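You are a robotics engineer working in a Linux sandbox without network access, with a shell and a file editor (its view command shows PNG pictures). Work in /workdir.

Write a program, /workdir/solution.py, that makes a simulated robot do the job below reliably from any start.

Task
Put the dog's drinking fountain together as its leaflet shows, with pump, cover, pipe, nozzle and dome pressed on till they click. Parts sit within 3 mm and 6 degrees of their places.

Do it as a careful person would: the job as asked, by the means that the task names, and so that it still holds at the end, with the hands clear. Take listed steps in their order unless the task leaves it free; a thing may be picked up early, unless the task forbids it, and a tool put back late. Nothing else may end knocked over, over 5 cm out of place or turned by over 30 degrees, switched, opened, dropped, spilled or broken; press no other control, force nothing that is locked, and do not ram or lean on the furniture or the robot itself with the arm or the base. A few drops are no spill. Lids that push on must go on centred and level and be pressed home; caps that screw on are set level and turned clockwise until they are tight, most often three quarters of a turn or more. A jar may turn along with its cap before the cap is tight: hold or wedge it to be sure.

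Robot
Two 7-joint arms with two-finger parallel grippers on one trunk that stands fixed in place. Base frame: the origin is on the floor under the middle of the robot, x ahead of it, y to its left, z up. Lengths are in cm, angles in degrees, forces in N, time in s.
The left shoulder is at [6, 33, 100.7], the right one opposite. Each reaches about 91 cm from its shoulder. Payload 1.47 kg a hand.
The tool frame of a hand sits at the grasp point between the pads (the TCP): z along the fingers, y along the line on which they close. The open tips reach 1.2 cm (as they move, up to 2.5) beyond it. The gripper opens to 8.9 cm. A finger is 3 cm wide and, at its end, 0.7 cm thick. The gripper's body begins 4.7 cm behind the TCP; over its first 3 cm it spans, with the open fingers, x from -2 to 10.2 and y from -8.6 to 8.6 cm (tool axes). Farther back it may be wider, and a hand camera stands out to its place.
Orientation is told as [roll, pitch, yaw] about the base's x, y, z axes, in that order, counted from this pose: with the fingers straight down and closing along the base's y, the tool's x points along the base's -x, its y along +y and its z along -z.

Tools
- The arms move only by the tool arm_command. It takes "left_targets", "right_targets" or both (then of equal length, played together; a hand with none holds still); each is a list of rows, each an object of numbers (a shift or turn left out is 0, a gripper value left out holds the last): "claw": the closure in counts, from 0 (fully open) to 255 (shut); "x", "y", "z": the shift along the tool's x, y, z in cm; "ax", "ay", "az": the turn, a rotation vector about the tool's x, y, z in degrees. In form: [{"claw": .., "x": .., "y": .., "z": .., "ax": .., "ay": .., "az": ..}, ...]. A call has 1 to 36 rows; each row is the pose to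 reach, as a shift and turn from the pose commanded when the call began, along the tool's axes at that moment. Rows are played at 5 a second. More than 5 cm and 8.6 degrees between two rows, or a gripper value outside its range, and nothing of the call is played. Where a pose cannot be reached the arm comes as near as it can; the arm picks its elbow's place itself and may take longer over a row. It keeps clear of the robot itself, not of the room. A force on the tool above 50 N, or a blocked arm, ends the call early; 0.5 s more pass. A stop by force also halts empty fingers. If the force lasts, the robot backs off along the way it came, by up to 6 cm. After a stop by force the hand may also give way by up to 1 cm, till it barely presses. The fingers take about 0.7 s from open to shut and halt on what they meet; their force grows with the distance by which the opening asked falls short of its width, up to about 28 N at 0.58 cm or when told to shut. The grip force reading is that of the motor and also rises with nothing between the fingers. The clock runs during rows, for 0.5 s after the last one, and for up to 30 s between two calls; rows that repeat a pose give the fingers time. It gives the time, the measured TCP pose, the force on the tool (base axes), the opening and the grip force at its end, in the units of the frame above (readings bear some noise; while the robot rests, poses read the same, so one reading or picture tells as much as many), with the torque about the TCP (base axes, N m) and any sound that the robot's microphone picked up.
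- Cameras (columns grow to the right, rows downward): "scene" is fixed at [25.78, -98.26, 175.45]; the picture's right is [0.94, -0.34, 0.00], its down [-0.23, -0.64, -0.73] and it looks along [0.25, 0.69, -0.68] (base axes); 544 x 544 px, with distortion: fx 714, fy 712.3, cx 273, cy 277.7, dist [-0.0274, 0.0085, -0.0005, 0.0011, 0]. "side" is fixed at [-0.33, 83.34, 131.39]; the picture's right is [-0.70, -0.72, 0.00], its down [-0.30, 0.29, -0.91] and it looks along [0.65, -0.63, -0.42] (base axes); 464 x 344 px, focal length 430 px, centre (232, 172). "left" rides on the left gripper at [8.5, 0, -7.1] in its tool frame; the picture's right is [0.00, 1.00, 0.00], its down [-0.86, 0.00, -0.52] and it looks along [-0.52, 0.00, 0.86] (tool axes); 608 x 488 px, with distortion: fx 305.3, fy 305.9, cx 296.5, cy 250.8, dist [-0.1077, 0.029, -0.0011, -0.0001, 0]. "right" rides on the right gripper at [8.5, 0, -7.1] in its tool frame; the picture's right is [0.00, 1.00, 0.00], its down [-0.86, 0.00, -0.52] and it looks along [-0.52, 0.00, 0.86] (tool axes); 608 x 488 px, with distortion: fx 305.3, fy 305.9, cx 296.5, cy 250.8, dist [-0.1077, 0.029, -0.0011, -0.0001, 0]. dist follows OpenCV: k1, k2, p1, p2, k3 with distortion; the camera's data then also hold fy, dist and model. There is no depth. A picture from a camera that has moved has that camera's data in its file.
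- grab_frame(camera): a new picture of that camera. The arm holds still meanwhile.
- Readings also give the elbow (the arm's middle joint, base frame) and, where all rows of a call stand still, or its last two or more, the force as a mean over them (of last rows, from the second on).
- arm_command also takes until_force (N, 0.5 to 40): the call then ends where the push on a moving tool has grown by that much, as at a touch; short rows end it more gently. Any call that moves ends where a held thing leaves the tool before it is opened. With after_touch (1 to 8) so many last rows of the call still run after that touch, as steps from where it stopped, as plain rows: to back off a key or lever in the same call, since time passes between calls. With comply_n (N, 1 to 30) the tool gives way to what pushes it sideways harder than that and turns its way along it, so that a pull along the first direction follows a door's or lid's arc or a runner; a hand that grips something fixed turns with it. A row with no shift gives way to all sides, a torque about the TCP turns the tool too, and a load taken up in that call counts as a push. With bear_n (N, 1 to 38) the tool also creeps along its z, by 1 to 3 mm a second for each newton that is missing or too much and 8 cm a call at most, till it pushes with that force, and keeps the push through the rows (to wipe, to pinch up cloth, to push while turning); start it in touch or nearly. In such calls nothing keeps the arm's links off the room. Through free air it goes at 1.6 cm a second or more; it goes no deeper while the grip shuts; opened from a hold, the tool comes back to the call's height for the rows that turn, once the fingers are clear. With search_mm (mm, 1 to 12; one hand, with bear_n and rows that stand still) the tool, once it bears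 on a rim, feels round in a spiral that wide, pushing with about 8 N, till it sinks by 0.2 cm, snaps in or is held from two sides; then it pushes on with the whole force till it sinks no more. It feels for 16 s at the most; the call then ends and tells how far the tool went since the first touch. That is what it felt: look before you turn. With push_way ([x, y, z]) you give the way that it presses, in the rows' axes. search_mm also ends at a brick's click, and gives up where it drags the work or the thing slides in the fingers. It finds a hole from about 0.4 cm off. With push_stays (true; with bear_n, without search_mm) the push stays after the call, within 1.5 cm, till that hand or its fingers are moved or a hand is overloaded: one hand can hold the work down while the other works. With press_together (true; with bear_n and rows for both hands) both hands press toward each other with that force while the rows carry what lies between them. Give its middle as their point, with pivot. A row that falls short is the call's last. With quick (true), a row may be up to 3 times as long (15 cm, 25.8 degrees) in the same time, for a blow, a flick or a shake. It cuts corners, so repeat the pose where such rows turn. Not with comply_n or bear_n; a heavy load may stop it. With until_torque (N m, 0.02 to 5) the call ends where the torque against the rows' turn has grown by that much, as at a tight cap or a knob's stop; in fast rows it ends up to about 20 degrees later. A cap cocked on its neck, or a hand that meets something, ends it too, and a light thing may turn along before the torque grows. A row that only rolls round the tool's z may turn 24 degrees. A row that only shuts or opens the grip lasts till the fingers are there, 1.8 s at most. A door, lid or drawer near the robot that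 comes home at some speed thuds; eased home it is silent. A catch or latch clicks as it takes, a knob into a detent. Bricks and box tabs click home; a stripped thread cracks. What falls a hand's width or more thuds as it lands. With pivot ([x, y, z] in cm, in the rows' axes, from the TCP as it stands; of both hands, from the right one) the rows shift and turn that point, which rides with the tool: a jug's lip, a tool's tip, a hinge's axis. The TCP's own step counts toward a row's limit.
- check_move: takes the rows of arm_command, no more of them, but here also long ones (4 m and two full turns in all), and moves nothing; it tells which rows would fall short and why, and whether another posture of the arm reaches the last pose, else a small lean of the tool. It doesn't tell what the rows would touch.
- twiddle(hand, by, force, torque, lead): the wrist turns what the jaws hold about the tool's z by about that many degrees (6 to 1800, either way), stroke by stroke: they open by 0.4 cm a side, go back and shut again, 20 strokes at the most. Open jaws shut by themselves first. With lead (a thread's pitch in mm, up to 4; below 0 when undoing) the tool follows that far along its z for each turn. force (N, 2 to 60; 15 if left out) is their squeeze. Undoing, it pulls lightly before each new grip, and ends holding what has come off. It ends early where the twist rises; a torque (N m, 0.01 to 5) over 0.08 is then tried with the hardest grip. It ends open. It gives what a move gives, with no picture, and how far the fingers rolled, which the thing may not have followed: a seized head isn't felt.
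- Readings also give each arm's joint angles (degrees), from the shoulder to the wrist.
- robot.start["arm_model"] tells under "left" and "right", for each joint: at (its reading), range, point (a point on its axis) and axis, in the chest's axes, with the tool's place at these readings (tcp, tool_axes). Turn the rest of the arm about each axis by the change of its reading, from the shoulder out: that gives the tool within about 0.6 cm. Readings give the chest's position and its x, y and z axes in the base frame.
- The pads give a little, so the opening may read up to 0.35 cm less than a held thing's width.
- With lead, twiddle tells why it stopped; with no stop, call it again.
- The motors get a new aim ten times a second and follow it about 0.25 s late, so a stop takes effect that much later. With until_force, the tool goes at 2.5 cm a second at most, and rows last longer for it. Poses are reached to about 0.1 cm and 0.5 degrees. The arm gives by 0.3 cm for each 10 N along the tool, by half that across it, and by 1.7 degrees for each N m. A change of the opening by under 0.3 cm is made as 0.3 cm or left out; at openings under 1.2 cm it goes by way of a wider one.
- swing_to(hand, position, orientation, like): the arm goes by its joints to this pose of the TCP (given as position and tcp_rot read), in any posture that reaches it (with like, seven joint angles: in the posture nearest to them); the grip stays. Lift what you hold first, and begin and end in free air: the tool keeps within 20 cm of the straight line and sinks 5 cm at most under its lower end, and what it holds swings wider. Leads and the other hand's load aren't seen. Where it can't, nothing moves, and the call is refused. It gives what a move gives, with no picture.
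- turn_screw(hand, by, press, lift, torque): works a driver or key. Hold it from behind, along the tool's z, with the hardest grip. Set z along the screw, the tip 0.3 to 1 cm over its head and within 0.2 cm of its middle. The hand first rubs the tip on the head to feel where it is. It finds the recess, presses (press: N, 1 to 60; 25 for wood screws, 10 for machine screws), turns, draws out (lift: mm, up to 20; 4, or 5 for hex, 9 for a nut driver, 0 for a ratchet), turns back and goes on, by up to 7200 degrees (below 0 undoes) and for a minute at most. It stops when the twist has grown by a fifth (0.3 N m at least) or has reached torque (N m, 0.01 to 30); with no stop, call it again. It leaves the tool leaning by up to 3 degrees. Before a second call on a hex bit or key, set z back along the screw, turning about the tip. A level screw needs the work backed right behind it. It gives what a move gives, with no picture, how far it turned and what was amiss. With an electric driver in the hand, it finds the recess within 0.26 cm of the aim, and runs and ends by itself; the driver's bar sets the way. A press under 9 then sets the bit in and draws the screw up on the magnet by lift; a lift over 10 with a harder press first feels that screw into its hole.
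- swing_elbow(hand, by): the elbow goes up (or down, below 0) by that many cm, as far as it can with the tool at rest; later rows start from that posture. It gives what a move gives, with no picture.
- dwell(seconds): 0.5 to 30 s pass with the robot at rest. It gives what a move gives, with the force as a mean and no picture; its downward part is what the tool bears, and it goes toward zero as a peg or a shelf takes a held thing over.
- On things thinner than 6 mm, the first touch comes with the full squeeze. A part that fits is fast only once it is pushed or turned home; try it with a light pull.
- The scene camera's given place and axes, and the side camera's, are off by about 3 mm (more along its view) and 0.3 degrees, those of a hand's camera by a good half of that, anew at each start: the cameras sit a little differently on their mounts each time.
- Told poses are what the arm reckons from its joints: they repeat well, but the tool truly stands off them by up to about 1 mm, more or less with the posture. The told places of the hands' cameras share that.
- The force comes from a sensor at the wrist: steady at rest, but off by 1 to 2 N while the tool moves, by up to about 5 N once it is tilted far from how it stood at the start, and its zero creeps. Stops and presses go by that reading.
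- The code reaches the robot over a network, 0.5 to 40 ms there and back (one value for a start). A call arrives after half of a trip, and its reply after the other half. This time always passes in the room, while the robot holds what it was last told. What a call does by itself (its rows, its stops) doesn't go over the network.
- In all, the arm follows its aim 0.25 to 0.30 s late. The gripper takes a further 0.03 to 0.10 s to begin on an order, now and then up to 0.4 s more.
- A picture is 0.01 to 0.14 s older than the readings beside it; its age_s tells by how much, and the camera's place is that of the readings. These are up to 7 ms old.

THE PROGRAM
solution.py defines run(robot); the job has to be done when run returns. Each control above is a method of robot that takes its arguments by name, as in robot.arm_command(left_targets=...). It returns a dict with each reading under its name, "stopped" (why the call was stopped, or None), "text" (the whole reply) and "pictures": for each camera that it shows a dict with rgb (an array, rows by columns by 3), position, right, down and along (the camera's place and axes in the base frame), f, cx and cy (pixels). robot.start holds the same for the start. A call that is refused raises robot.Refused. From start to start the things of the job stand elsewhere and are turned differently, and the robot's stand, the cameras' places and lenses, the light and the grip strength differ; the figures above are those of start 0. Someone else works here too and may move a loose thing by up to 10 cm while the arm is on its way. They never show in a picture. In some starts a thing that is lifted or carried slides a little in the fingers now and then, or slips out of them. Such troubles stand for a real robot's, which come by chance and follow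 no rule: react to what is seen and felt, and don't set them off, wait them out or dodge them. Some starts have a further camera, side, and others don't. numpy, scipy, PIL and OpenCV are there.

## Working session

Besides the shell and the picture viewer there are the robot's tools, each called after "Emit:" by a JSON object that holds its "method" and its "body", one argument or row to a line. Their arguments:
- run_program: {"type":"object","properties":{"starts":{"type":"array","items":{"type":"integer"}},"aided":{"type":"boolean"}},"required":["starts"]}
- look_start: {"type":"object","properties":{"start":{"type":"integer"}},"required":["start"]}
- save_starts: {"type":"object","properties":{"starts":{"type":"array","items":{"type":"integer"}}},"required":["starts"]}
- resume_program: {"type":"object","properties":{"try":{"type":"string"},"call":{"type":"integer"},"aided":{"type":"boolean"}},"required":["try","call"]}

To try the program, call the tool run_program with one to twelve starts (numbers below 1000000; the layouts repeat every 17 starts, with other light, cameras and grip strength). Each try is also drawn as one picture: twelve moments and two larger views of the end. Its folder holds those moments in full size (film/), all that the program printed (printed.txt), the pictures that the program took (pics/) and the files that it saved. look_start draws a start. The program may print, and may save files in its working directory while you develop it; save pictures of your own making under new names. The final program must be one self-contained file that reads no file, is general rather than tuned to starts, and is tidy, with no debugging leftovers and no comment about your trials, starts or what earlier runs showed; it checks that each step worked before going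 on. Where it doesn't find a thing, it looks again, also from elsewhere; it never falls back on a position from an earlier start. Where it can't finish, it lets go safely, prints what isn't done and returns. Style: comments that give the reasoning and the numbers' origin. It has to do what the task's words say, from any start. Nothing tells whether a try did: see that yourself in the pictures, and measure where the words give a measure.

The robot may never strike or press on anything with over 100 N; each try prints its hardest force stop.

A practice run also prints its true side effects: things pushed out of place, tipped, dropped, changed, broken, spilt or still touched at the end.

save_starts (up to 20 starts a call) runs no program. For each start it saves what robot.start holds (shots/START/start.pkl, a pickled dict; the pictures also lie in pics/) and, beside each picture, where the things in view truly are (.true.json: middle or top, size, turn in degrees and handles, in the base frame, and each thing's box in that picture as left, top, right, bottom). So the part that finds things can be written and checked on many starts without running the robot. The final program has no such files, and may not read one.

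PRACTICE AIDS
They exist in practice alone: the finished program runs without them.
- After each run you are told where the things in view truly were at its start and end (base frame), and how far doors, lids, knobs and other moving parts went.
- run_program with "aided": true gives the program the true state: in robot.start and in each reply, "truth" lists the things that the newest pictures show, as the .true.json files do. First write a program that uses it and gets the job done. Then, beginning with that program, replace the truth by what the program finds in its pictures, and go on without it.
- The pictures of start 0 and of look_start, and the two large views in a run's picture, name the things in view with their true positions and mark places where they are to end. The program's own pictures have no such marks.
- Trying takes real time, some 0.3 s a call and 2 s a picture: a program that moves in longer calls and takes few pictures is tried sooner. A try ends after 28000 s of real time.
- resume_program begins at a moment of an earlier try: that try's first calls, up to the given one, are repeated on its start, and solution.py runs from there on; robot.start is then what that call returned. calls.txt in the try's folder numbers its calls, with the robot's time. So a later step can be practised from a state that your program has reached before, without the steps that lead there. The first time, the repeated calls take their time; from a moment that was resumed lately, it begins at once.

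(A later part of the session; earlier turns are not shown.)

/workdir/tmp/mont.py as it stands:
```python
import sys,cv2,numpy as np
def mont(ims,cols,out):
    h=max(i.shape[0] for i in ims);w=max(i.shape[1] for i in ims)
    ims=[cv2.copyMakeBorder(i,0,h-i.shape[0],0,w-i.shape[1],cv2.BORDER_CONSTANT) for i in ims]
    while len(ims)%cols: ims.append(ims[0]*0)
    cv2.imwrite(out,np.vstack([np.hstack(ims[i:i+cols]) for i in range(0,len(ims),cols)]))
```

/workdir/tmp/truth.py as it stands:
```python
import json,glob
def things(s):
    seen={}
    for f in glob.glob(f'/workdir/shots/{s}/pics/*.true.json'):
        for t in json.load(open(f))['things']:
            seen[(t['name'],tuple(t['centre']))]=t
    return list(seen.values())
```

```bash
cd /workdir; cat src/c_vision.py; cat tmp/dev.py; cat tmp/sub.py
```

```text
# ---------------------------------------------------------------------------------------------
# Pictures, and the fitting of a known shape to their edges.
# ---------------------------------------------------------------------------------------------

class Picture:
    """A hand camera's picture. `mount` corrects the camera's told place, in the tool frame."""

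    def __init__(self, data, tool, opening, mount):
        self.tool, self.opening = tool, opening
        self.rgb = data["rgb"].astype(np.float32)
        self.eye = np.array(data["position"]) + tool[:3, :3] @ mount
        self.axes = np.array([data["right"], data["down"], data["along"]])
        self.focal = np.array([data["f"], data.get("fy", data["f"])])
        self.centre = np.array([data["cx"], data["cy"]])
        self.distortion = np.array(data.get("dist", np.zeros(5)), float)
        self.size = np.array(self.rgb.shape[1::-1])
        self.hand, self.open_view = [], np.ones(self.size[::-1], np.float32)
        for body, pose in hand_bodies(opening)[:-1]:
            self.add_to_hand(body, tool @ pose)
        # The camera squeezes bright tones; undone, a paint keeps its colour in light and in shade.
        smooth = cv2.GaussianBlur(self.rgb, (0, 0), 0.8)
        self.linear = smooth / (1 - smooth / 400) + 10
        # The square root evens out the edges of black and of white parts.
        self.tones = cv2.GaussianBlur(np.sqrt(self.rgb + 4), (0, 0), 0.6)
        self.fields, self.colours = {}, {}
        self.spare = np.ones_like(self.open_view)   # 0 where a known thing accounts for the picture

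    def add_to_hand(self, body, pose):
        self.hand.append((body, pose))
        self.open_view *= 1 - cv2.dilate(self.silhouette(body, pose), np.ones((11, 11), np.uint8))

    def project(self, points):
        seen = (points - self.eye) @ self.axes.T
        # Points far outside the view are kept outside it, where the lens model would fold them back.
        x, y = np.moveaxis(np.clip(seen[..., :2] / np.maximum(seen[..., 2:], 0.1), -1.6, 1.6), -1, 0)
        k1, k2, p1, p2, k3 = self.distortion
        r = x * x + y * y
        gain = 1 + r * (k1 + r * (k2 + r * k3))
        return np.stack([x * gain + 2 * p1 * x * y + p2 * (r + 2 * x * x),
                         y * gain + 2 * p2 * x * y + p1 * (r + 2 * y * y)], -1) * self.focal + self.centre

    def at_height(self, pixels, height):
        """Where the sight lines of pixels come down to a height."""
        lens = np.array([[self.focal[0], 0, self.centre[0]], [0, self.focal[1], self.centre[1]], [0, 0, 1]])
        flat = cv2.undistortPoints(np.array(pixels, float).reshape(-1, 1, 2), lens, self.distortion)[:, 0]
        ways = np.c_[flat, np.ones(len(flat))] @ self.axes
        return self.eye + ways * (height - self.eye[2]) / np.minimum(ways[:, 2:], -0.05)

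    @staticmethod
    def sample(image, pixels):
        """The image between its pixels, and 0 outside it. OpenCV wants the places as a picture too."""
        count = pixels.size // 2
        grid = np.zeros((count // 256 + 1, 256, 2), np.float32)
        grid.reshape(-1, 2)[:count] = pixels.reshape(-1, 2)
        values = cv2.remap(image, grid, None, cv2.INTER_LINEAR).reshape((-1,) + image.shape[2:])
        return values[:count].reshape(pixels.shape[:-1] + image.shape[2:])

    def shows(self, points, others=()):
        """Which points lie in the frame and are hidden neither by the hand nor by other bodies."""
        pixels = self.project(points)
        shown = ((pixels > 3) & (pixels < self.size - 4)).all(1)
        near_hand = self.sample(self.open_view, pixels) < 0.5
        for bodies, doubtful in ((self.hand, near_hand), (others, True)):
            for body, pose in bodies:
                chosen, back = shown & doubtful, inverse(pose)
                shown[chosen] = ~body.hides(carry(back, points[chosen]), carry(back, self.eye))
        return shown

    def sort_colours(self, table_colour):
        """Marks each pixel's paint. Taken against the table's colour, light and camera drop out."""
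        red, green, blue = np.moveaxis(np.log(self.linear / table_colour), 2, 0)
        light, red, blue = (red + green + blue) / 3, red - green, blue - green
        # The table is a warm beige, so white, grey and black things all come out bluish.
        grey = (red > -0.3) & (red < 0.02) & (blue > 0.085) & (blue < 0.48)
        self.colours = {name: mask * self.open_view for name, mask in {
            "table": (red > -0.07) & (red < 0.13) & (blue > -0.22) & (blue < 0.085) & (light > -1.6),
            "pale": grey & (light > -1.0) | (self.rgb > 240).all(2),
            "black": grey & (light < -0.8) | (light < -2.0),
            "blue": (red < -0.22) & (blue > 0.4),
            "teal": (red < -0.5) & (blue > 0.05) & (blue < 0.47),
            "green": (red < -0.3) & (blue < -0.15),
            "yellow": (red > -0.1) & (red < 0.3) & (blue < -0.3),
            "orange": (red > 0.27) & (blue < -0.05)}.items()}

    def silhouette(self, body, pose):
        """The pixels that a body covers, with its hollows filled."""
        mask = np.zeros(self.size[::-1], np.uint8)
        for solid in body.solids:
            points = carry(pose, solid.ridges[:, 0])
            ahead = points[(points - self.eye) @ self.axes[2] > 2]
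            if len(ahead):
                cv2.fillConvexPoly(mask, cv2.convexHull(self.project(ahead).round().astype(np.int32)), 1)
        return mask

    def edge_field(self, blur):
        """Edge strength (0 to 1) times the doubled edge direction, so that mere texture averages out."""
        if blur not in self.fields:
            du, dv = (cv2.Sobel(self.tones, -1, *order) / 8 for order in ((1, 0), (0, 1)))
            doubled = np.dstack([(du * du - dv * dv).sum(2), (2 * du * dv).sum(2)])
            strength = np.sqrt(length(doubled))
            # 0.35 a pixel is about three times the grain.
            doubled *= (1 / (strength * (strength + 0.35) + 1e-6))[..., None]
            self.fields[blur] = cv2.GaussianBlur(doubled, (0, 0), blur)
        return self.fields[blur]


class Sight:
    """The edges of a body at a pose that one picture can show."""

    def __init__(self, picture, body, pose, others=()):
        self.picture = picture
        points, directions, contour = body.edges(carry(inverse(pose), picture.eye))
        in_sight = ~body.hides(points, carry(inverse(pose), picture.eye))
        shown = in_sight.copy()
        shown[in_sight] = picture.shows(carry(pose, points[in_sight]), others)
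        self.share = shown.sum() / max(in_sight.sum(), 1)
        self.points, self.directions = points[shown], directions[shown]
        # A crease between two lit faces of one colour may show faintly or not at all.
        self.weights = np.where(contour[shown], 1.0, 0.5)

    def placed(self, pose):
        """The points, and for each the step in space that is one pixel across its edge."""
        points = carry(pose, self.points)
        ways = points - self.picture.eye
        across = unit(np.cross(self.directions @ pose[:3, :3].T, ways))
        pixels = self.picture.project(points)
        normals = (self.picture.project(points + 0.01 * across) - pixels) / 0.01
        return points, across / length(normals)[:, None], pixels, unit(normals)

    def match(self, pose, shifts, blur):
        """For each shift of the body, how well the picture's spare edges run along its edges."""
        if len(self.points) == 0:
            return np.zeros(len(shifts))
        points, _, _, normals = self.placed(pose)
        u, v = normals.T
        pixels = self.picture.project(points + shifts[:, None])
        found = self.picture.sample(self.picture.edge_field(blur) * self.picture.spare[..., None], pixels)
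        return (found * np.stack([u * u - v * v, 2 * u * v], 1)).sum(2) @ self.weights / self.weights.sum()

    def misses(self, pose, span):
        """For each point: how many pixels across lies the picture's edge, and how clear is it."""
        points, steps, pixels, normals = self.placed(pose)
        offsets = np.arange(-span - 1, span + 1.1, 0.5)
        tones = self.picture.sample(self.picture.tones, pixels[:, None] + offsets[:, None] * normals[:, None])
        slopes, offsets = length(tones[:, 2:] - tones[:, :-2]), offsets[1:-1]
        peaks = (slopes[:, 1:-1] >= slopes[:, :-2]) & (slopes[:, 1:-1] > slopes[:, 2:])
        best = 1 + np.argmax(peaks * np.sqrt(slopes[:, 1:-1]) * np.exp(-(offsets[1:-1] / span) ** 2), 1)
        rows = np.arange(len(best))
        before, peak, after = (slopes[rows, best + k] for k in (-1, 0, 1))
        misses = offsets[best] + np.clip(0.25 * (after - before) / np.maximum(2 * peak - before - after, 1e-6), -1, 1)
        return points, steps, misses, self.weights * peaks[rows, best - 1] * peak ** 2 / (peak ** 2 + 0.5 ** 2)


def align(bodies, pictures, shifts, others=(), blur=1.5):
    """The one among many shifts that lays the bodies' edges best on those of the pictures."""
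    sights = [(Sight(picture, *bodies[k], [*bodies[:k], *bodies[k + 1:], *others]), bodies[k][1])
              for picture in pictures for k in range(len(bodies))]
    scores = sum(sight.match(pose, shifts, blur) * len(sight.points) for sight, pose in sights)
    return shift(*shifts[np.argmax(scores - 1e-6 * length(shifts))])


def refine(bodies, pictures, freedom, others=(), spans=(5, 3, 2), axes=np.eye(3)):
    """The common motion that lays the bodies' edges on those of the pictures (Gauss-Newton).

    `freedom` is how far they are expected to be off: three shifts and three turns about `axes`.
    """
    motion, moved = np.eye(4), np.zeros(6)
    stiffness = 1 / np.maximum(freedom, 1e-3) ** 2
    for span in spans:
        placed = [(body, motion @ pose) for body, pose in bodies]
        sights = [(Sight(picture, *placed[k], [*placed[:k], *placed[k + 1:], *others]), bodies[k][1])
                  for picture in pictures for k in range(len(bodies))]
        for _ in range(4):
            middle = carry(motion @ bodies[0][1], bodies[0][0].middle)
            normal, pull = np.diag(stiffness), -stiffness * moved
            for sight, pose in sights:
                if len(sight.points) < 8:
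                    continue
                points, steps, misses, weights = sight.misses(motion @ pose, span)
                rates = steps / (steps * steps).sum(1, keepdims=True)
                rates = np.c_[rates @ axes, np.radians(np.cross(points - middle, rates)) @ axes]
                # Neighbouring points err alike: a sight counts as 100 measurements at most, of 1 pixel each.
                weights *= min(1, 100 / len(points)) / (1 + (2 * misses / span) ** 2) ** 2
                normal += rates.T * weights @ rates
                pull += rates.T * weights @ misses
            step = np.linalg.solve(normal, pull)
            moved += step
            motion = shift(*(middle + axes @ step[:3])) @ turn(axes @ step[3:]) @ shift(*-middle) @ motion
    return motion


def table_colour(pictures, level):
    """The commonest colour of the level in front of the robot, as one camera renders it."""
    points = np.mgrid[45:85:0.7, -60:60:0.7, level:level + 1].reshape(3, -1).T
    samples = np.log(np.concatenate([p.sample(p.linear, p.project(points[p.shows(points)])) for p in pictures]))
    hues = samples - samples[:, 1:2]
    alike = np.ones(len(hues), bool)
    for _ in range(4):
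        alike = length(hues - np.median(hues[alike], 0)) < 0.07
    return np.exp(np.median(hues[alike], 0) + np.median(samples[alike, 1]))


def mount_error(picture):
    """How far the camera sits from its told place, from where its picture shows the open pads."""
    pads, picture.hand = picture.hand[:2], picture.hand[2:]
    rough = align(pads, [picture], lattice(0.6, 0.08, X, Y, Z))
    fine = refine([(body, rough @ pose) for body, pose in pads], [picture], [0.3] * 3 + [0] * 3, spans=(3, 2))
    picture.hand = pads + picture.hand
    return -place_of(fine @ rough) @ picture.tool[:3, :3]
import os; os.environ["OPENBLAS_NUM_THREADS"]="1"
import sys,glob,pickle,json,cv2,numpy as np
sys.path.insert(0,'/workdir/tmp')
from mont import mont
from truth import things
import cam
exec(''.join(open(f).read() for f in sorted(glob.glob('/workdir/src/[a-y]_*.py'))))
NAME={'fountain basin':BASIN,'peg stand':STAND,'pump':PUMP,'impeller':IMPELLER,'pump cover':COVER,'foam sleeve':FOAM,'riser pipe':PIPE,'slotted tower':TOWER,'filter holder':HOLDER,'charcoal filter':FILTER,'steel drinking plate':PLATE,'nozzle':NOZZLE,'splash dome':DOME}
def true_pose(t):
    k=NAME[t['name']]; c=np.array(t['centre'],float)
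    if t['tilt']>3: R=turn(Z*t['yaw'])@turn(Y*t['tilt'])
    else: R=turn(Z*t['yaw'])
    m=k.body.middle.copy()
    if k is STAND: m[2]=1.9
    P=shift(*c)@R@shift(*-m)
    if t['tilt']<=3: P[2,3]=t['foot_top_z'][0]
    return P
def tool_of(p):
    A=np.array([p['right'],p['down'],p['along']]); L=np.array([[0,1,0],[-.855,0,-.519],[-.519,0,.855]])
    R=Rotation.from_matrix(A.T@L).as_matrix(); T=np.eye(4); T[:3,:3]=R; T[:3,3]=np.array(p['position'])-R@[8.5,0,-7.1]; return T
def fpic(f,w=8.88,mount=np.zeros(3)):
    p=cam.load(f); return Picture(p,tool_of(p),w,mount)
def spic(d,mount=np.zeros(3)):
    T=np.eye(4); T[:3,:3]=d['R']; T[:3,3]=d['P']; return Picture(d['pic'],T,d['w'],mount)
def draw(pic,items,k=1,crop=None,others=(),gamma=1):
    im=cv2.resize((255*(pic.rgb[:,:,::-1]/255)**gamma).astype(np.uint8),None,fx=k,fy=k,interpolation=cv2.INTER_CUBIC)
    for body,pose in items:
        s=Sight(pic,body,pose,others)
        for (u,v),w in zip(pic.project(carry(pose,s.points)),s.weights):
            cv2.circle(im,(int((u+.5)*k*16-8),int((v+.5)*k*16-8)),12,(0,0,255) if w==1 else (255,0,255),-1,cv2.LINE_AA,4)
    if crop is not None:
        c,r=crop; u,v=((pic.project(c)+.5)*k).astype(int); im=cv2.copyMakeBorder(im,r,r,r,r,cv2.BORDER_CONSTANT); u=min(max(u,0),im.shape[1]-2*r); v=min(max(v,0),im.shape[0]-2*r); im=im[v:v+2*r,u:u+2*r].copy()
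    return im
np.set_printoptions(precision=2,suppress=True,linewidth=170)
KINDS={k.name:k for k in NAME.values()}
def replay(run):
    "get(n) -> (picture, scene, load, truth) for a dev run"
    L=pickle.load(open(f'/workdir/runs/{run}/log.pkl','rb')); F=[f for f in sorted(glob.glob(f'/workdir/runs/{run}/pics/*.png'),key=lambda f:int(os.path.basename(f).split('_')[0])) if not os.path.basename(f).startswith('000')]
    assert len(F)==len(L),(len(F),len(L))
    cal={}
    for h,o in (('left',0),('right',3)):
        ps=[Picture(cam.load(F[k]),L[k]['tool'],L[k]['w'],np.zeros(3)) for k in range(o,o+3)]
        cal[h]=np.median([mount_error(p) for p in ps],0),table_colour(ps,74)
    def get(n):
        d=L[n-1]; p=Picture(cam.load(F[n-1]),d['tool'],d['w'],cal[d['side']][0]); p.sort_colours(cal[d['side']][1])
        sc=Scene(d['level']); mk=lambda l:[Thing(KINDS[k],q.copy()) for k,q in l]; sc.stack,sc.loose=mk(d['stack']),mk(d['loose'])
        return p,sc,(mk(d['load']) or [None])[0],d['truth']
    get.L=L
    return get
def sub(f,a,b,n=1):
    f=f if '/' in f else __import__('glob').glob(f'/workdir/src/{f}_*.py')[0]
    s=open(f).read(); assert s.count(a)>=1,(f,a); assert n==0 or s.count(a)==1,('many',f,a); open(f,'w').write(s.replace(a,b))
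def cut(f,a,b,new):
    "replace from a up to (not including) b"
    f=f if '/' in f else __import__('glob').glob(f'/workdir/src/{f}_*.py')[0]
    s=open(f).read(); i=s.index(a); j=s.index(b,i) if b else len(s); open(f,'w').write(s[:i]+new+s[j:])
```

```bash
cd /workdir; for s in 18 21; do echo "=== $s"; awk '/ROUTE nozzle/{f=1} /ROUTE dome/{f=0} f' runs/017_start$s/log.txt | cut -c1-150 | head -150; done
```

```text
=== 18
ROUTE nozzle left [62.13 35.22 76.68] tilt57 az-7 -> seat cpu4
 pic57 left t707 [62.15 35.16 87.55] tilt57 az-7 w8.88
  confirm nozzle True 0.48 [62.41 35.37 75.33] lean90 e[0.01 0.17 0.03] a0.5
   lower free=True off[ 0.03 -0.    0.01] q[ 121.  -59. -121.  140.   12.  -51.  -59.]
 pic58 left t713 [62.12 35.41 80.04] tilt57 az-8 w4.12
  confirm nozzle True 0.38 [62.39 35.38 75.34] lean90 e[-0.01  0.18  0.04] a0.3
   lower free=True off[ 0.02 -0.03 -0.03] q[ 123.  -65. -125.  137.    7.  -53.  -60.]
   grip 0.0 -> 2.59 27.6N F[ 0.   4.4 -1.8]
 pic59 left t724 [71.    2.44 92.4 ] tilt33 az101 w2.59
  hold 0.70 d[-0.29 -0.13  0.1 ] r[-0.07  0.12  0.05] e[ 0.08 -0.17  0.15] a1.1
  stack True 0.58 [70.55  4.2  77.17] e[-0.05  0.    0.07] a0.0 top e[ 0.05 -0.1   0.04] a0.0
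   lower free=True off[-0.    0.04 -0.05] q[ 163.  -48. -134.   82.   -4.   45.  117.]
 pic60 left t727 [70.36  5.86 90.83] tilt33 az101 w2.59
  hold 0.77 d[ 0.01 -0.02  0.01] r[ 0. -0. -0.] e[ 0.03 -0.15  0.08] a0.8
  stack True 0.58 [70.55  4.19 77.17] e[-0.05 -0.01  0.07] a0.0 top e[ 0.05 -0.11  0.04] a0.0
   sink free=False off[ 0.03 -0.08  0.99]
     nudge [70.4   5.73 89.51] F[-0.1 -0.9  2.6] w2.59
     nudge [70.35  5.75 89.46] F[ 1.6 -2.   3.4] w2.59
     nudge [70.39  5.73 89.38] F[ 0.8 -0.5  4.9] w2.59
     nudge [70.48  5.71 89.42] F[-1.4 -1.1  0.6] w2.59
  INSERT False
   sink free=False off[-0.   -0.12  0.8 ]
     nudge [70.45  5.56 89.52] F[-0.4  0.4  2.6] w2.59
     nudge [70.36  5.59 89.5 ] F[ 2.2 -0.7  4. ] w2.59
     nudge [70.37  5.59 89.47] F[ 1.8 -0.7  4.8] w2.59
     nudge [70.35  5.61 89.28] F[ 1.8 -0.6  4.4] w2.59
     nudge [70.38  5.58 89.25] F[0.1 0.5 5.6] w2.59
     nudge [70.43  5.57 89.26] F[-0.4  0.4  2.2] w2.59
     nudge [70.42  5.6  89.28] F[ 0.   0.  -4.3] w2.59
  INSERT True
   lower free=True off[0.07 0.14 0.03] q[ 171.  -51. -125.   70.  -45.   62.   15.]
   sink free=False off[0.05 0.04 1.71]
     nudge [71.01  3.96 93.24] F[-0.3  1.5  4.5] w0.0
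     nudge [70.82  4.05 93.15] F[0.1 2.  8.4] w0.0
     nudge [70.75  4.11 93.04] F[-0.7  2.1 12.4] w0.0
     nudge [70.62  4.15 92.71] F[-1.   2.4 13.5] w0.0
  !! t758 left heard=snap stopped=None [70.62  4.17 92.65] tilt17 az-30 w0.0
     nudge [70.62  4.17 92.65] F[-0.2  2.8 16.7] w0.0
     nudge [70.71  4.17 92.65] F[-1.5  2.3  9. ] w0.0
     nudge [70.8   4.11 92.64] F[-1.8  2.2  4.4] w0.0
     nudge [70.9   4.16 92.67] F[-0.5  1.1  0.3] w0.0
  FEEL 0.23 clicks=4 t761
=== 21
ROUTE nozzle left [79.91 32.24 77.56] tilt25 az-88 -> [ 50.11 -20.2   75.32] cpu5
 pic49 left t562 [79.87 32.21 87.74] tilt25 az-87 w8.87
  confirm nozzle True 0.45 [80.78 32.44 75.31] lean90 e[ 0.28 -0.06  0.01] a0.3
   lower free=True off[ 0.01  0.01 -0.01] q[-12.  57.  14.  67.  12.  43. -99.]
 pic50 left t568 [80.23 32.15 80.12] tilt25 az-88 w4.12
  confirm nozzle True 0.41 [80.71 32.5  75.31] lean90 e[ 0.21 -0.    0.01] a0.6
   lower free=True off[-0.02 -0.04 -0.02] q[ -12.   59.   14.   67.   12.   40. -100.]
   grip 0.0 -> 2.55 28.3N F[ 0.2 -0.6  0.1]
 pic51 left t580 [ 51.74 -21.05  81.7 ] tilt20 az-30 w2.55
  hold 0.77 d[-0.04 -0.11 -0.02] r[-0.  0.  0.] e[0.15 0.07 0.07] a89.1
   lower free=True off[-0.03 -0.07  0.02] q[56. 48. -7. 84. -5. 29. 26.]
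   sink free=False off[-0.03  0.01  0.5 ]
ROUTE nozzle right [ 51.64 -21.08  76.96] tilt40 az-30 -> seat cpu6
 pic52 right t605 [ 51.63 -21.06  87.57] tilt40 az-30 w8.84
  confirm nozzle True 0.48 [ 51.32 -21.1   75.32] lean90 e[ 0.02 -0.1   0.02] a89.9
   lower free=True off[ 0.   -0.05  0.06] q[ 24.  42. -26.  92.  35.  90.  16.]
 pic53 right t611 [ 51.46 -21.24  80.27] tilt40 az-30 w4.12
  confirm nozzle True 0.48 [ 51.18 -21.05  75.32] lean90 e[-0.12 -0.05  0.02] a89.6
   lower free=True off[ 0.02  0.03 -0.05] q[ 25.  46. -27.  92.  37.  87.  14.]
   grip 0.0 -> 2.55 28.4N F[1.3 1.3 3. ]
 pic54 right t620 [63.03  4.04 91.93] tilt50 az30 w2.55
  hold 0.89 d[-0.05  0.01 -0.03] r[ 0. -0.  0.] e[ 0.11 -0.06 -0.04] a0.3
  stack True 0.62 [67.2   6.62 77.15] e[ 0.1  -0.08  0.05] a0.0 top e[ 0.1  -0.08  0.02] a0.0
   lower free=True off[ 0.05 -0.13  0.09] q[ 40.  33.   1. 102.  56. -10. -49.]
 pic55 right t623 [65.88  5.68 90.89] tilt50 az30 w2.55
  hold 0.86 d[ 0.02 -0.03  0.01] r[0. 0. 0.] e[ 0.06 -0.08  0.01] a1.3
  stack True 0.69 [67.22  6.62 77.15] e[ 0.12 -0.08  0.05] a0.0 top e[ 0.12 -0.08  0.02] a0.0
   sink free=False off[-0.08 -0.01  0.94]
     nudge [65.79  5.81 89.23] F[-3.1 -2.5  3.6] w2.55
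     nudge [65.75  5.78 89.22] F[-0.9 -1.   4.6] w2.55
     nudge [65.73  5.78 89.2 ] F[-0.5 -0.8  5.4] w2.55
     nudge [65.74  5.78 89.15] F[-0.9 -1.2  6.3] w2.55
     nudge [65.72  5.79 89.16] F[ 0.  -0.8  2.4] w2.55
     nudge [65.74  5.8  89.17] F[-0.9 -1.9  1.3] w2.55
  INSERT True
   lower free=True off[-0.02  0.1   0.19] q[ 53.  50. -36.  61.  30.  61. -10.]
   sink free=False off[0.01 0.11 1.95]
     nudge [67.67  6.9  93.47] F[-0.2  0.6  5. ] w0.0
     nudge [67.45  6.87 93.22] F[-0.3 -0.2  7.5] w0.0
     nudge [67.37  6.82 93.18] F[-0.7 -0.1 11. ] w0.0
     nudge [67.3   6.78 93.09] F[-0.4  0.  14.5] w0.0
     nudge [67.26  6.74 93.04] F[ 0.4  0.2 18.2] w0.0
     nudge [67.25  6.72 93.04] F[-0.2  1.  21.7] w0.0
     nudge [67.22  6.69 93.02] F[-0.2  1.1 26.8] w0.0
     nudge [67.14  6.64 92.85] F[-0.7  0.6 29.7] w0.0
     nudge [67.11  6.6  92.84] F[ 0.3  1.  33.6] w0.0
  !! t647 right heard=None stopped=stopped in row 1 (right hand): the arm was blocked; the commanded pose is now the measured one [67.16  6.58 92.87] 
     nudge [67.16  6.58 92.87] F[-1.5 -0.7  3. ] w0.0
  FEEL 0.45 clicks=3 t648
The nozzle: its top is +0.4 cm off.
 pic56 left t660 [60.1   6.52 89.35] tilt39 az-0 w8.87
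  search nozzle: none
 pic57 left t666 [47.03 49.95 87.13] tilt39 az0 w8.87
  search nozzle: none
 pic58 left t670 [64.66 50.12 87.28] tilt39 az0 w8.87
  search nozzle: none
 pic59 left t673 [46.93 30.05 87.17] tilt39 az-0 w8.87
  search nozzle: none
 pic60 left t675 [64.89 30.01 87.2 ] tilt39 az-0 w8.87
  search nozzle: none
 pic61 left t678 [46.87  9.94 87.18] tilt39 az0 w8.87
  search nozzle: none
 pic62 left t681 [64.95  9.93 90.98] tilt39 az-0 w8.87
  search nozzle: none
 pic63 right t694 [ 46.75 -10.07  89.77] tilt39 az0 w8.79
  search nozzle: none
 pic64 right t697 [64.89 -9.86 87.95] tilt39 az0 w8.79
  search nozzle: none
 pic65 right t700 [ 46.71 -29.94  87.35] tilt39 az-0 w8.79
  search nozzle: none
 pic66 right t703 [ 64.98 -29.98  87.18] tilt39 az0 w8.79
  search nozzle: none
 pic67 right t706 [ 46.77 -50.05  87.19] tilt39 az-0 w8.79
  search nozzle: none
 pic68 right t708 [ 64.88 -50.06  87.06] tilt39 az-0 w8.79
  search nozzle: none
The nozzle: it is nowhere to be seen.
 pic69 right t710 [ 57.72 -50.05  87.16] tilt39 az0 w8.79
  search nozzle: none
 pic70 left t717 [46.86 50.03 91.79] tilt39 az-0 w8.87
  search nozzle: none
 pic71 left t720 [64.86 50.07 88.52] tilt39 az0 w8.87
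  search nozzle: none
 pic72 left t723 [46.8  30.06 87.43] tilt39 az0 w8.87
  search nozzle: none
 pic73 left t726 [64.91 29.88 87.26] tilt39 az-1 w8.87
  search nozzle: none
 pic74 left t728 [46.92 10.05 87.3 ] tilt39 az0 w8.87
  search nozzle: none
 pic75 left t731 [64.89 10.01 90.85] tilt39 az-0 w8.87
  search nozzle: none
 pic76 right t740 [ 46.9  -10.11  89.51] tilt39 az0 w8.79
  search nozzle: none
 pic77 right t743 [ 64.94 -10.05  87.89] tilt39 az-0 w8.79
  search nozzle: none
 pic78 right t746 [ 46.84 -30.08  87.33] tilt39 az-0 w8.79
  search nozzle: none
 pic79 right t748 [ 64.91 -29.96  87.09] tilt39 az1 w8.79
  search nozzle: none
 pic80 right t751 [ 46.72 -49.86  87.05] tilt39 az-0 w8.79
  search nozzle: none
 pic81 right t754 [ 64.88 -50.09  87.13] tilt39 az-0 w8.79
  search nozzle: none
The nozzle: it is nowhere to be seen.
Not done: the nozzle could not be fitted.
{'arm_command': 2978.3, 'grab_frame': 123.1, 'check_move': 42.4} real 3511 cpu 133 mounts [array([-0.09, -0.29, -0.3 ]), array([-0.18, -0.06,  0.3 ])]
```

```bash
cd /workdir; for s in 24 27 28 29; do echo "=== $s"; awk '/ROUTE nozzle.*seat/{f=1} /ROUTE dome|search nozzle/{f=0} f' runs/017_start$s/log.txt | grep -v -e confirm -e '^ pic' -e grip | cut -c1-110 | head -62; done
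```

```text
=== 24
ROUTE nozzle left [49.07 42.28 77.78] tilt24 az2 -> seat cpu5
   lower free=True off[-0.03  0.01 -0.07] q[ -9.  27.  -2. 107.  -2.  72.  -6.]
   lower free=True off[ 0.03 -0.03  0.07] q[ -9.  30.  -2. 108.  -2.  68.  -6.]
  hold 0.90 d[-0.   -0.04 -0.  ] r[-0. -0. -0.] e[-0.07  0.05 -0.12] a0.9
  stack True 0.70 [66.84  9.7  77.15] e[-0.06  0.1   0.05] a0.0 top e[-0.16  0.1   0.02] a0.0
   lower free=True off[-0.02 -0.01 -0.05] q[ 10.  18.  13. 122.  18.   1. -24.]
  hold 0.89 d[-0.01  0.04 -0.01] r[-0. -0. -0.] e[-0.01  0.06 -0.13] a1.0
  stack True 0.70 [66.84  9.7  77.15] e[-0.06  0.1   0.05] a0.0 top e[-0.16  0.1   0.02] a0.0
   sink free=False off[-0.   -0.03  0.86]
     nudge [65.41 10.39 90.07] F[ 0.1 -0.8  2.6] w2.59
     nudge [65.36 10.42 90.06] F[ 0.3 -1.   3.2] w2.59
     nudge [65.35 10.43 90.05] F[ 0.6 -1.7  4.3] w2.59
     nudge [65.39 10.4  90.06] F[ 0.4 -0.9  1.2] w2.59
  INSERT True
   lower free=True off[ 0.04 -0.04 -0.04] q[22. 39. -2. 67.  2. 73.  5.]
   sink free=False off[-0.03 -0.02  1.71]
     nudge [66.86  9.67 93.02] F[0.  0.2 4.5] w0.0
     nudge [66.72  9.71 92.81] F[0.9 0.2 6.6] w0.0
     nudge [66.69  9.72 92.71] F[ 1.1  0.3 11.2] w0.0
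     nudge [66.67  9.74 92.61] F[ 1.  -0.3 14.8] w0.0
  !! t633 left heard=snap stopped=None [66.67  9.75 92.25] tilt1 az-15 w0.0
     nudge [66.67  9.75 92.25] F[ 1.3 -0.2 15.7] w0.0
     nudge [66.75  9.74 92.25] F[0.5 0.2 7.4] w0.0
     nudge [66.85  9.71 92.25] F[-0.9  0.5  3.4] w0.0
     nudge [66.84  9.71 92.26] F[0.1 0.3 0.5] w0.0
  FEEL 0.04 clicks=4 t636
=== 27
ROUTE nozzle right [52.34 35.58 77.49] tilt57 az82 -> seat cpu4
   lower free=True off[-0.05 -0.03  0.04] q[ 42.  67.  23.  61.  60.  15. -95.]
   lower free=True off[ 0.    0.04 -0.04] q[ 42.  72.  26.  57.  61.  12. -98.]
  hold 0.71 d[-0.06  0.11 -0.04] r[ 0. -0. -0.] e[0.1  0.08 0.1 ] a0.1
  stack True 0.62 [65.15  1.91 77.17] e[ 0.15 -0.09  0.07] a0.0 top e[ 0.05 -0.09  0.04] a0.0
   lower free=True off[-0.09  0.02 -0.02] q[ 60.  50. -32.  65. -10.  68. -89.]
  hold 0.65 d[-0.02 -0.   -0.01] r[ 0. -0. -0.] e[0.06 0.03 0.15] a0.2
  stack True 0.60 [65.15  1.93 77.17] e[ 0.15 -0.07  0.07] a0.0 top e[ 0.05 -0.07  0.04] a0.0
   sink free=False off[-0.03  0.07  1.18]
     nudge [64.15  2.99 89.54] F[-2.   0.3  4.3] w2.52
     nudge [64.1   2.95 89.51] F[-0.1  1.1  5.1] w2.52
     nudge [64.08  2.94 89.46] F[0.3 1.5 6. ] w2.52
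     nudge [64.1   2.97 89.47] F[0.1 0.3 1.7] w2.52
  INSERT False
   sink free=False off[-0.    0.05  1.2 ]
     nudge [64.23  2.88 89.64] F[-2.   0.9  3.1] w2.52
     nudge [64.17  2.84 89.59] F[-0.2  2.4  4.7] w2.52
     nudge [64.15  2.84 89.54] F[0.1 2.5 5.4] w2.52
     nudge [64.19  2.86 89.53] F[-0.8  2.   6.3] w2.52
     nudge [64.21  2.87 89.53] F[-0.8  0.8  2.9] w2.52
     nudge [64.2   2.87 89.54] F[-0.2  0.5  0.5] w2.52
  INSERT False
   sink free=False off[-0.    0.1   1.22]
     nudge [64.09  3.09 89.46] F[-1.9  0.3  3.9] w2.52
     nudge [64.02  3.02 89.41] F[0.  0.8 4.9] w2.52
     nudge [64.02  3.02 89.41] F[-0.2  0.8  4.8] w2.52
     nudge [64.01  3.02 89.36] F[0.1 0.9 6.7] w2.52
     nudge [64.05  3.05 89.36] F[ 0.1 -0.1  2.5] w2.52
  INSERT False
   sink free=False off[ 0.02 -0.02  1.41]
     nudge [64.43  2.91 89.79] F[-1.4 -0.6  5.4] w2.52
     nudge [64.33  2.86 89.78] F[1.8 0.7 5.7] w2.52
     nudge [64.33  2.87 89.78] F[1.4 0.5 7.1] w2.52
     nudge [64.38  2.9  89.78] F[0.1 0.2 2.9] w2.52
  INSERT False
   sink free=False off[-0.02 -0.11  1.21]
     nudge [64.12  3.06 89.51] F[-1.2 -1.7  4.1] w2.52
     nudge [64.04  3.03 89.47] F[ 0.4 -0.5  5.1] w2.52
     nudge [64.06  3.04 89.46] F[ 0.3 -0.7  6.1] w2.52
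     nudge [64.05  3.01 89.42] F[ 0.7 -0.2  6.7] w2.52
     nudge [64.09  3.04 89.43] F[ 0.2 -1.   2.8] w2.52
  INSERT False
   sink free=False off[0.05 0.02 1.31]
     nudge [64.04  2.99 89.54] F[1.5 0.9 3.8] w2.52
     nudge [63.99  2.95 89.52] F[3.5 2.3 4.5] w2.52
     nudge [64.03  2.93 89.47] F[2.3 1.7 5.9] w2.52
     nudge [64.04  2.96 89.43] F[2.1 1.1 7.5] w2.52
     nudge [64.05  2.96 89.44] F[1.9 1.  2.7] w2.52
  !! t690 right heard=pop stopped=None [63.94  2.92 89.6 ] tilt33 az131 w2.52
  INSERT False
  !! t692 right heard=snap stopped=stopped in row 4 (right hand): the force on the tool changed by as much as 
   sink free=False off[ 0.05 -0.01  1.41]
     nudge [64.23  2.7  89.77] F[-1.8 -0.7  5.5] w2.52
     nudge [64.14  2.67 89.77] F[1.4 1.2 4.9] w2.52
     nudge [64.14  2.69 89.77] F[1.4 0.7 6.1] w2.52
     nudge [64.15  2.68 89.77] F[0.4 0.7 7.3] w2.52
     nudge [64.21  2.72 89.77] F[-0.1  0.2  3.7] w2.52
     nudge [64.2   2.72 89.78] F[ 0.2 -0.1  0.6] w2.52
  INSERT False
   sink free=False off[-0.01  0.06  1.08]
     nudge [64.13  2.95 89.52] F[-0.4  0.7  4.2] w2.52
     nudge [64.07  2.93 89.42] F[1.3 1.7 7.1] w2.52
=== 28
ROUTE nozzle left [50.99 20.41 76.93] tilt30 az-93 -> seat cpu4
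   lower free=True off[-0.04  0.02 -0.02] q[ 20.  22.   8. 118. -38.  58. -43.]
   lower free=True off[-0.   -0.03 -0.01] q[ 20.  27.   7. 118. -39.  54. -40.]
  hold 0.69 d[ 0.03 -0.08  0.02] r[-0.  0. -0.] e[ 0.02  0.05 -0.03] a0.1
  stack True 0.68 [75.78 13.21 77.12] e[-0.02 -0.09  0.02] a0.0 top e[-0.02  0.01 -0.01] a0.0
   lower free=True off[ 0.03 -0.05 -0.06] q[-19.  41.  36. 112. -11. -23. -19.]
  hold 0.71 d[-0.01  0.01 -0.  ] r[-0.  0. -0.] e[ 0.    0.05 -0.07] a0.4
  stack True 0.70 [75.74 13.21 77.12] e[-0.06 -0.09  0.02] a0.0 top e[-0.05  0.01 -0.01] a0.0
   sink free=False off[ 0.03 -0.01  1.04]
     nudge [74.28 13.96 89.88] F[-1.5  1.1  4.7] w2.59
     nudge [74.21 13.98 89.86] F[0.6 0.3 5. ] w2.59
     nudge [74.18 14.   89.84] F[1.3 0.2 6. ] w2.59
     nudge [74.22 14.   89.8 ] F[0.4 0.4 7.2] w2.59
     nudge [74.26 14.   89.82] F[0.3 0.6 2.8] w2.59
     nudge [74.25 14.01 89.84] F[0.3 0.5 0.8] w2.59
  INSERT False
   sink free=False off[ 0.01 -0.03  1.12]
     nudge [74.16 14.02 89.84] F[-0.7  1.7  4.1] w2.59
     nudge [74.08 14.05 89.8 ] F[1.2 1.  5.3] w2.59
     nudge [74.1  14.04 89.76] F[0.6 1.2 6.8] w2.59
     nudge [74.17 14.02 89.77] F[-0.6  1.8  2.4] w2.59
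  INSERT False
   sink free=False off[0.02 0.01 1.07]
     nudge [74.4  13.91 89.98] F[-1.4  1.   4.4] w2.59
     nudge [74.31 13.93 89.96] F[0.9 0.7 5.1] w2.59
     nudge [74.35 13.93 89.93] F[0.4 0.7 6.3] w2.59
     nudge [74.31 13.95 89.91] F[0.7 0.6 7.3] w2.59
     nudge [74.36 13.93 89.92] F[0.6 0.4 2.4] w2.59
     nudge [74.41 13.9  89.93] F[-0.8  0.7  1. ] w2.59
  INSERT False
   sink free=False off[0.01 0.05 1.21]
     nudge [74.51 14.01 90.08] F[-1.4  1.   5.1] w2.59
     nudge [74.31 14.   89.9 ] F[-1.2  0.5  4.3] w2.59
     nudge [74.29 13.99 89.88] F[-0.4  0.4  5.5] w2.59
     nudge [74.29 13.99 89.86] F[-0.6  0.6  6.5] w2.59
     nudge [74.34 13.98 89.88] F[-1.9  1.1  2.3] w2.59
  INSERT False
   sink free=False off[ 0.04 -0.15  1.03]
     nudge [74.27 14.06 89.89] F[ 0.6 -0.8  4.3] w2.59
     nudge [74.19 14.06 89.86] F[ 2.4 -1.5  4.8] w2.59
     nudge [74.19 14.06 89.84] F[ 2.  -1.1  6. ] w2.59
     nudge [74.19 14.06 89.8 ] F[ 1.3 -0.6  7.3] w2.59
     nudge [74.28 14.06 89.8 ] F[-0.1 -0.6  3.9] w2.59
     nudge [74.28 14.05 89.82] F[ 0.2 -0.3  1. ] w2.59
  INSERT False
   sink free=False off[0.09 0.06 1.12]
     nudge [74.15 13.99 89.91] F[1.7 1.  3.4] w2.59
     nudge [74.11 14.   89.87] F[3.2 0.3 5. ] w2.59
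     nudge [74.11 14.03 89.84] F[3.  0.7 5.9] w2.59
     nudge [74.13 14.05 89.81] F[2.4 0.3 7.2] w2.59
     nudge [74.2  14.02 89.82] F[0.8 0.5 2.9] w2.59
     nudge [74.21 14.02 89.83] F[0.8 0.4 1.2] w2.59
  INSERT False
   sink free=False off[0.02 0.18 1.12]
  !! t674 left heard=pop stopped=None [74.29 13.68 89.97] tilt60 az-30 w2.59
     nudge [74.29 13.68 89.97] F[0.3 1.2 4.4] w2.59
     nudge [74.19 13.68 89.94] F[0.7 1.3 5.3] w2.59
     nudge [74.22 13.67 89.92] F[0.6 1.5 6.3] w2.59
     nudge [74.25 13.63 89.91] F[0.6 1.4 6.9] w2.59
     nudge [74.3  13.58 89.93] F[0.3 1.3 4. ] w2.59
     nudge [74.39 13.52 90.  ] F[0.  1.  1.6] w2.59
  INSERT False
=== 29
ROUTE nozzle left [65.77 40.41 76.88] tilt40 az-91 -> seat cpu4
   lower free=True off[ 0.06 -0.04  0.02] q[ -8.  42.  18.  91. -58.  68. -52.]
   lower free=True off[-0.02  0.01  0.01] q[ -7.  46.  17.  91. -60.  66. -49.]
  hold 0.89 d[0.03 0.04 0.02] r[0. 0. 0.] e[-0.02  0.02  0.04] a0.1
  stack True 0.71 [70.54 -4.27 77.06] e[-0.06  0.03 -0.04] a0.0 top e[ 0.04  0.13 -0.06] a0.0
   lower free=True off[ 0.02 -0.02 -0.01] q[ 22.  36.   0.  97. -63.  -6.  58.]
  hold 0.88 d[ 0.01 -0.03  0.01] r[-0.  0. -0.] e[-0.    0.03  0.03] a0.2
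  stack True 0.70 [70.52 -4.26 77.06] e[-0.08  0.04 -0.04] a0.0 top e[ 0.02  0.14 -0.06] a0.0
   sink free=False off[ 0.05 -0.03  1.07]
     nudge [69.14 -3.43 89.25] F[-0.7 -1.2  4.9] w2.6
     nudge [69.07 -3.4  89.22] F[ 0.7 -2.4  5.9] w2.6
     nudge [69.07 -3.44 89.21] F[ 0.7 -2.1  6.7] w2.6
     nudge [69.06 -3.44 89.16] F[ 0.7 -1.6  7.5] w2.6
     nudge [69.06 -3.43 88.96] F[ 0.8 -1.9  6.8] w2.6
     nudge [69.07 -3.43 88.95] F[-0.1 -1.5  8.9] w2.6
     nudge [69.11 -3.46 88.95] F[-0.7 -0.6  4.8] w2.6
     nudge [69.12 -3.47 88.96] F[-0.5 -1.6  1.3] w2.6
  INSERT True
   lower free=True off[-0.06  0.03  0.02] q[  7.  47.  36.  71. -34.  47.  17.]
   sink free=False off[-0.04 -0.    1.59]
     nudge [70.71 -4.4  93.08] F[-1.  -0.2  5. ] w0.0
     nudge [70.57 -4.27 93.02] F[-0.3 -0.5  9.1] w0.0
     nudge [70.43 -4.24 92.97] F[-0.6 -0.8 12.7] w0.0
     nudge [70.4  -4.24 92.87] F[-0.5 -0.8 16.5] w0.0
     nudge [70.34 -4.22 92.83] F[-0.5 -0.2 20.4] w0.0
     nudge [70.29 -4.18 92.81] F[-0.1 -0.5 23.9] w0.0
     nudge [70.2  -4.13 92.78] F[ 0.1 -0.9 27.2] w0.0
     nudge [70.16 -4.13 92.78] F[ 0.6 -0.3 31.8] w0.0
  !! t660 left heard=None stopped=stopped in row 1 (left hand): the arm was blocked; the commanded pose is now
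     nudge [70.19 -4.1  92.79] F[-1.2 -0.3  3.1] w0.0
  FEEL 0.40 clicks=3 t661
The nozzle: its top is +0.4 cm off.
```

```bash
cd /workdir; for s in 27 28 31; do echo "=== $s"; grep -B16 -A22 'dev push' runs/017_start$s/log.txt | grep -v -e confirm -e '^ pic' -e grip -e search | cut -c1-110 | head -42; done
```

```text
=== 27
     nudge [64.14  2.69 89.77] F[1.4 0.7 6.1] w2.52
     nudge [64.15  2.68 89.77] F[0.4 0.7 7.3] w2.52
     nudge [64.21  2.72 89.77] F[-0.1  0.2  3.7] w2.52
     nudge [64.2   2.72 89.78] F[ 0.2 -0.1  0.6] w2.52
  INSERT False
   sink free=False off[-0.01  0.06  1.08]
     nudge [64.13  2.95 89.52] F[-0.4  0.7  4.2] w2.52
     nudge [64.07  2.93 89.42] F[1.3 1.7 7.1] w2.52
     nudge [64.03  2.95 89.13] F[1.7 1.1 9.5] w2.52
     nudge [64.05  2.95 89.11] F[ 0.8  0.7 13.9] w2.52
     nudge [64.1   2.94 89.06] F[-0.3  1.2 17. ] w2.52
     nudge [64.07  2.95 89.04] F[ 0.9  0.9 18.5] w2.52
     nudge [64.14  2.96 89.05] F[0.2 1.  8.6] w2.52
     nudge [64.15  2.99 89.05] F[0.2 0.3 4.2] w2.52
     nudge [64.18  3.02 89.07] F[-1.6 -0.7  0.4] w2.52
The dev push [0.03 0.11 0.6 ] e[ 0.04 -0.06 -0.46] a0.0
   lower free=True off[-0.05  0.01 -0.12] q[ 49.  45. -31.  65.  23.  68. -10.]
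   sink free=False off[ 0.03 -0.02  1.5 ]
     nudge [65.77  2.3  92.96] F[-0.2 -1.2  5.6] w0.0
     nudge [65.66  2.17 92.92] F[1.  0.5 9. ] w0.0
     nudge [65.61  2.16 92.89] F[ 0.4  0.1 13.9] w0.0
     nudge [65.49  2.11 92.84] F[-0.4  0.2 17.4] w0.0
     nudge [65.44  2.05 92.8 ] F[-0.4 -0.5 22. ] w0.0
     nudge [65.43  2.01 92.78] F[-0.6 -0.1 26.4] w0.0
     nudge [65.37  1.97 92.76] F[-0.1  0.2 31.3] w0.0
     nudge [65.32  1.96 92.75] F[ 0.8  0.  35.7] w0.0
  !! t726 right heard=None stopped=stopped in row 1 (right hand): the arm was blocked; the commanded pose is n
     nudge [65.41  1.97 92.85] F[ 0.1 -0.1  2.8] w0.0
  FEEL 0.49 clicks=3 t727
The nozzle: its top is +0.5 cm off.
=== 28
     nudge [74.39 13.52 90.  ] F[0.  1.  1.6] w2.59
  INSERT False
   sink free=False off[0.04 0.05 1.05]
     nudge [74.36 13.98 90.01] F[-0.3  0.4  4.8] w2.59
     nudge [74.21 14.02 89.89] F[0.4 0.5 8.2] w2.59
     nudge [74.12 14.01 89.77] F[ 0.4  0.5 12.1] w2.59
     nudge [74.03 14.04 89.51] F[ 1.   0.1 13.4] w2.59
  !! t685 left heard=snap stopped=None [74.11 14.06 89.37] tilt62 az-30 w2.59
     nudge [74.11 14.06 89.37] F[ 2.5  0.  16.6] w2.59
     nudge [74.13 14.04 89.37] F[ 1.4  0.4 17.6] w2.59
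     nudge [74.14 14.02 89.36] F[ 0.9  0.7 18.6] w2.59
     nudge [74.12 14.06 89.34] F[ 1.6  0.1 19.2] w2.59
     nudge [74.26 14.04 89.39] F[-1.2  0.6 11.5] w2.59
     nudge [74.27 14.05 89.41] F[-0.2 -0.1  6. ] w2.59
     nudge [74.32 14.03 89.43] F[-2.1 -0.1  2.5] w2.59
The dev push [0.07 0.06 0.46] e[-0.05 -0.09 -0.51] a0.0
   lower free=True off[-0.04  0.    0.01] q[  8.  44.  13.  64. -11.  57.   6.]
   sink free=False off[ 0.   -0.01  1.52]
     nudge [76.26 13.07 93.01] F[-0.7  0.2  4.1] w0.0
     nudge [76.12 13.12 93.01] F[ 1.5 -0.1  8.9] w0.0
     nudge [76.08 13.13 93.  ] F[ 1.4 -0.1 12. ] w0.0
     nudge [76.01 13.16 92.98] F[ 0.9 -0.3 16.5] w0.0
     nudge [75.93 13.17 92.95] F[ 0.5  0.  20. ] w0.0
     nudge [75.84 13.23 92.89] F[ 0.1  0.3 23.8] w0.0
     nudge [75.72 13.22 92.78] F[-0.2  0.3 27.2] w0.0
     nudge [75.72 13.26 92.77] F[-0.7 -0.1 31.6] w0.0
  !! t705 left heard=None stopped=stopped in row 1 (left hand): the arm was blocked; the commanded pose is now
     nudge [75.69 13.29 92.72] F[-1.5  0.9  2.6] w0.0
  FEEL 0.33 clicks=3 t706
The nozzle: its top is +0.3 cm off.
=== 31
     nudge [64.41  5.76 89.55] F[-1.3  2.7  4.6] w2.57
     nudge [64.4   5.77 89.55] F[-1.1  2.1  5.3] w2.57
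     nudge [64.41  5.77 89.53] F[-1.3  2.2  6.4] w2.57
     nudge [64.44  5.75 89.53] F[-2.2  3.2  2.5] w2.57
  INSERT False
   sink free=False off[ 0.01 -0.02  1.03]
     nudge [64.47  5.84 89.54] F[-2.4  0.9  4.6] w2.57
     nudge [64.35  5.85 89.47] F[-0.2  0.4  8.6] w2.57
     nudge [64.35  5.86 89.17] F[ 0.8  0.1 11. ] w2.57
     nudge [64.37  5.85 89.16] F[-0.4  1.  15.9] w2.57
     nudge [64.39  5.84 89.13] F[-1.3  1.5 18.3] w2.57
     nudge [64.36  5.86 89.12] F[-0.2  1.  19.2] w2.57
     nudge [64.44  5.8  89.09] F[-2.6  1.4 10.2] w2.57
     nudge [64.46  5.81 89.1 ] F[-2.5  0.8  4.2] w2.54
     nudge [64.49  5.8  89.11] F[-3.8  0.9  0.9] w2.54
The dev push [ 0.05 -0.05  0.57] e[ 0.06  0.13 -0.57] a0.0
   lower free=True off[-0.08 -0.02 -0.02] q[21. 37.  8. 71. -5. 72. -1.]
   sink free=False off[-0.06 -0.01  1.45]
     nudge [63.76  4.67 92.68] F[-2.3  1.8  7.1] w0.0
     nudge [63.61  4.74 92.67] F[-0.1  0.8 11. ] w0.0
     nudge [63.58  4.74 92.67] F[ 0.3  0.9 14.9] w0.0
     nudge [63.53  4.73 92.64] F[ 0.1  0.9 20.3] w0.0
     nudge [63.48  4.76 92.6 ] F[ 0.2  1.1 24.4] w0.0
     nudge [63.5   4.82 92.53] F[-0.3  0.9 29.2] w0.0
  !! t756 left heard=snap stopped=stopped in row 1 (left hand): the force on the tool passed its limit at 50 N
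     nudge [63.46  4.83 92.18] F[-0.7  0.9  2.1] w0.0
  FEEL 0.05 clicks=4 t757
ROUTE dome left [83.21 36.26 76.68] tilt19 az0 -> seat
   lower free=True off[-0.02  0.05 -0.05] q[-2. 62. -1. 57.  2. 42. -3.]
   lower free=True off[ 0.02 -0.06  0.01] q[-2. 64. -0. 57.  2. 40. -4.]
  hold 0.59 d[-0.05 -0.02 -0.03] r[0. 0. 0.] e[-0.    0.15 -0.1 ] a0.7
  stack True 0.68 [63.56  4.75 77.06] e[-0.14  0.15 -0.04] a0.0 top e[-0.14  0.15 -0.07] a1.0
```

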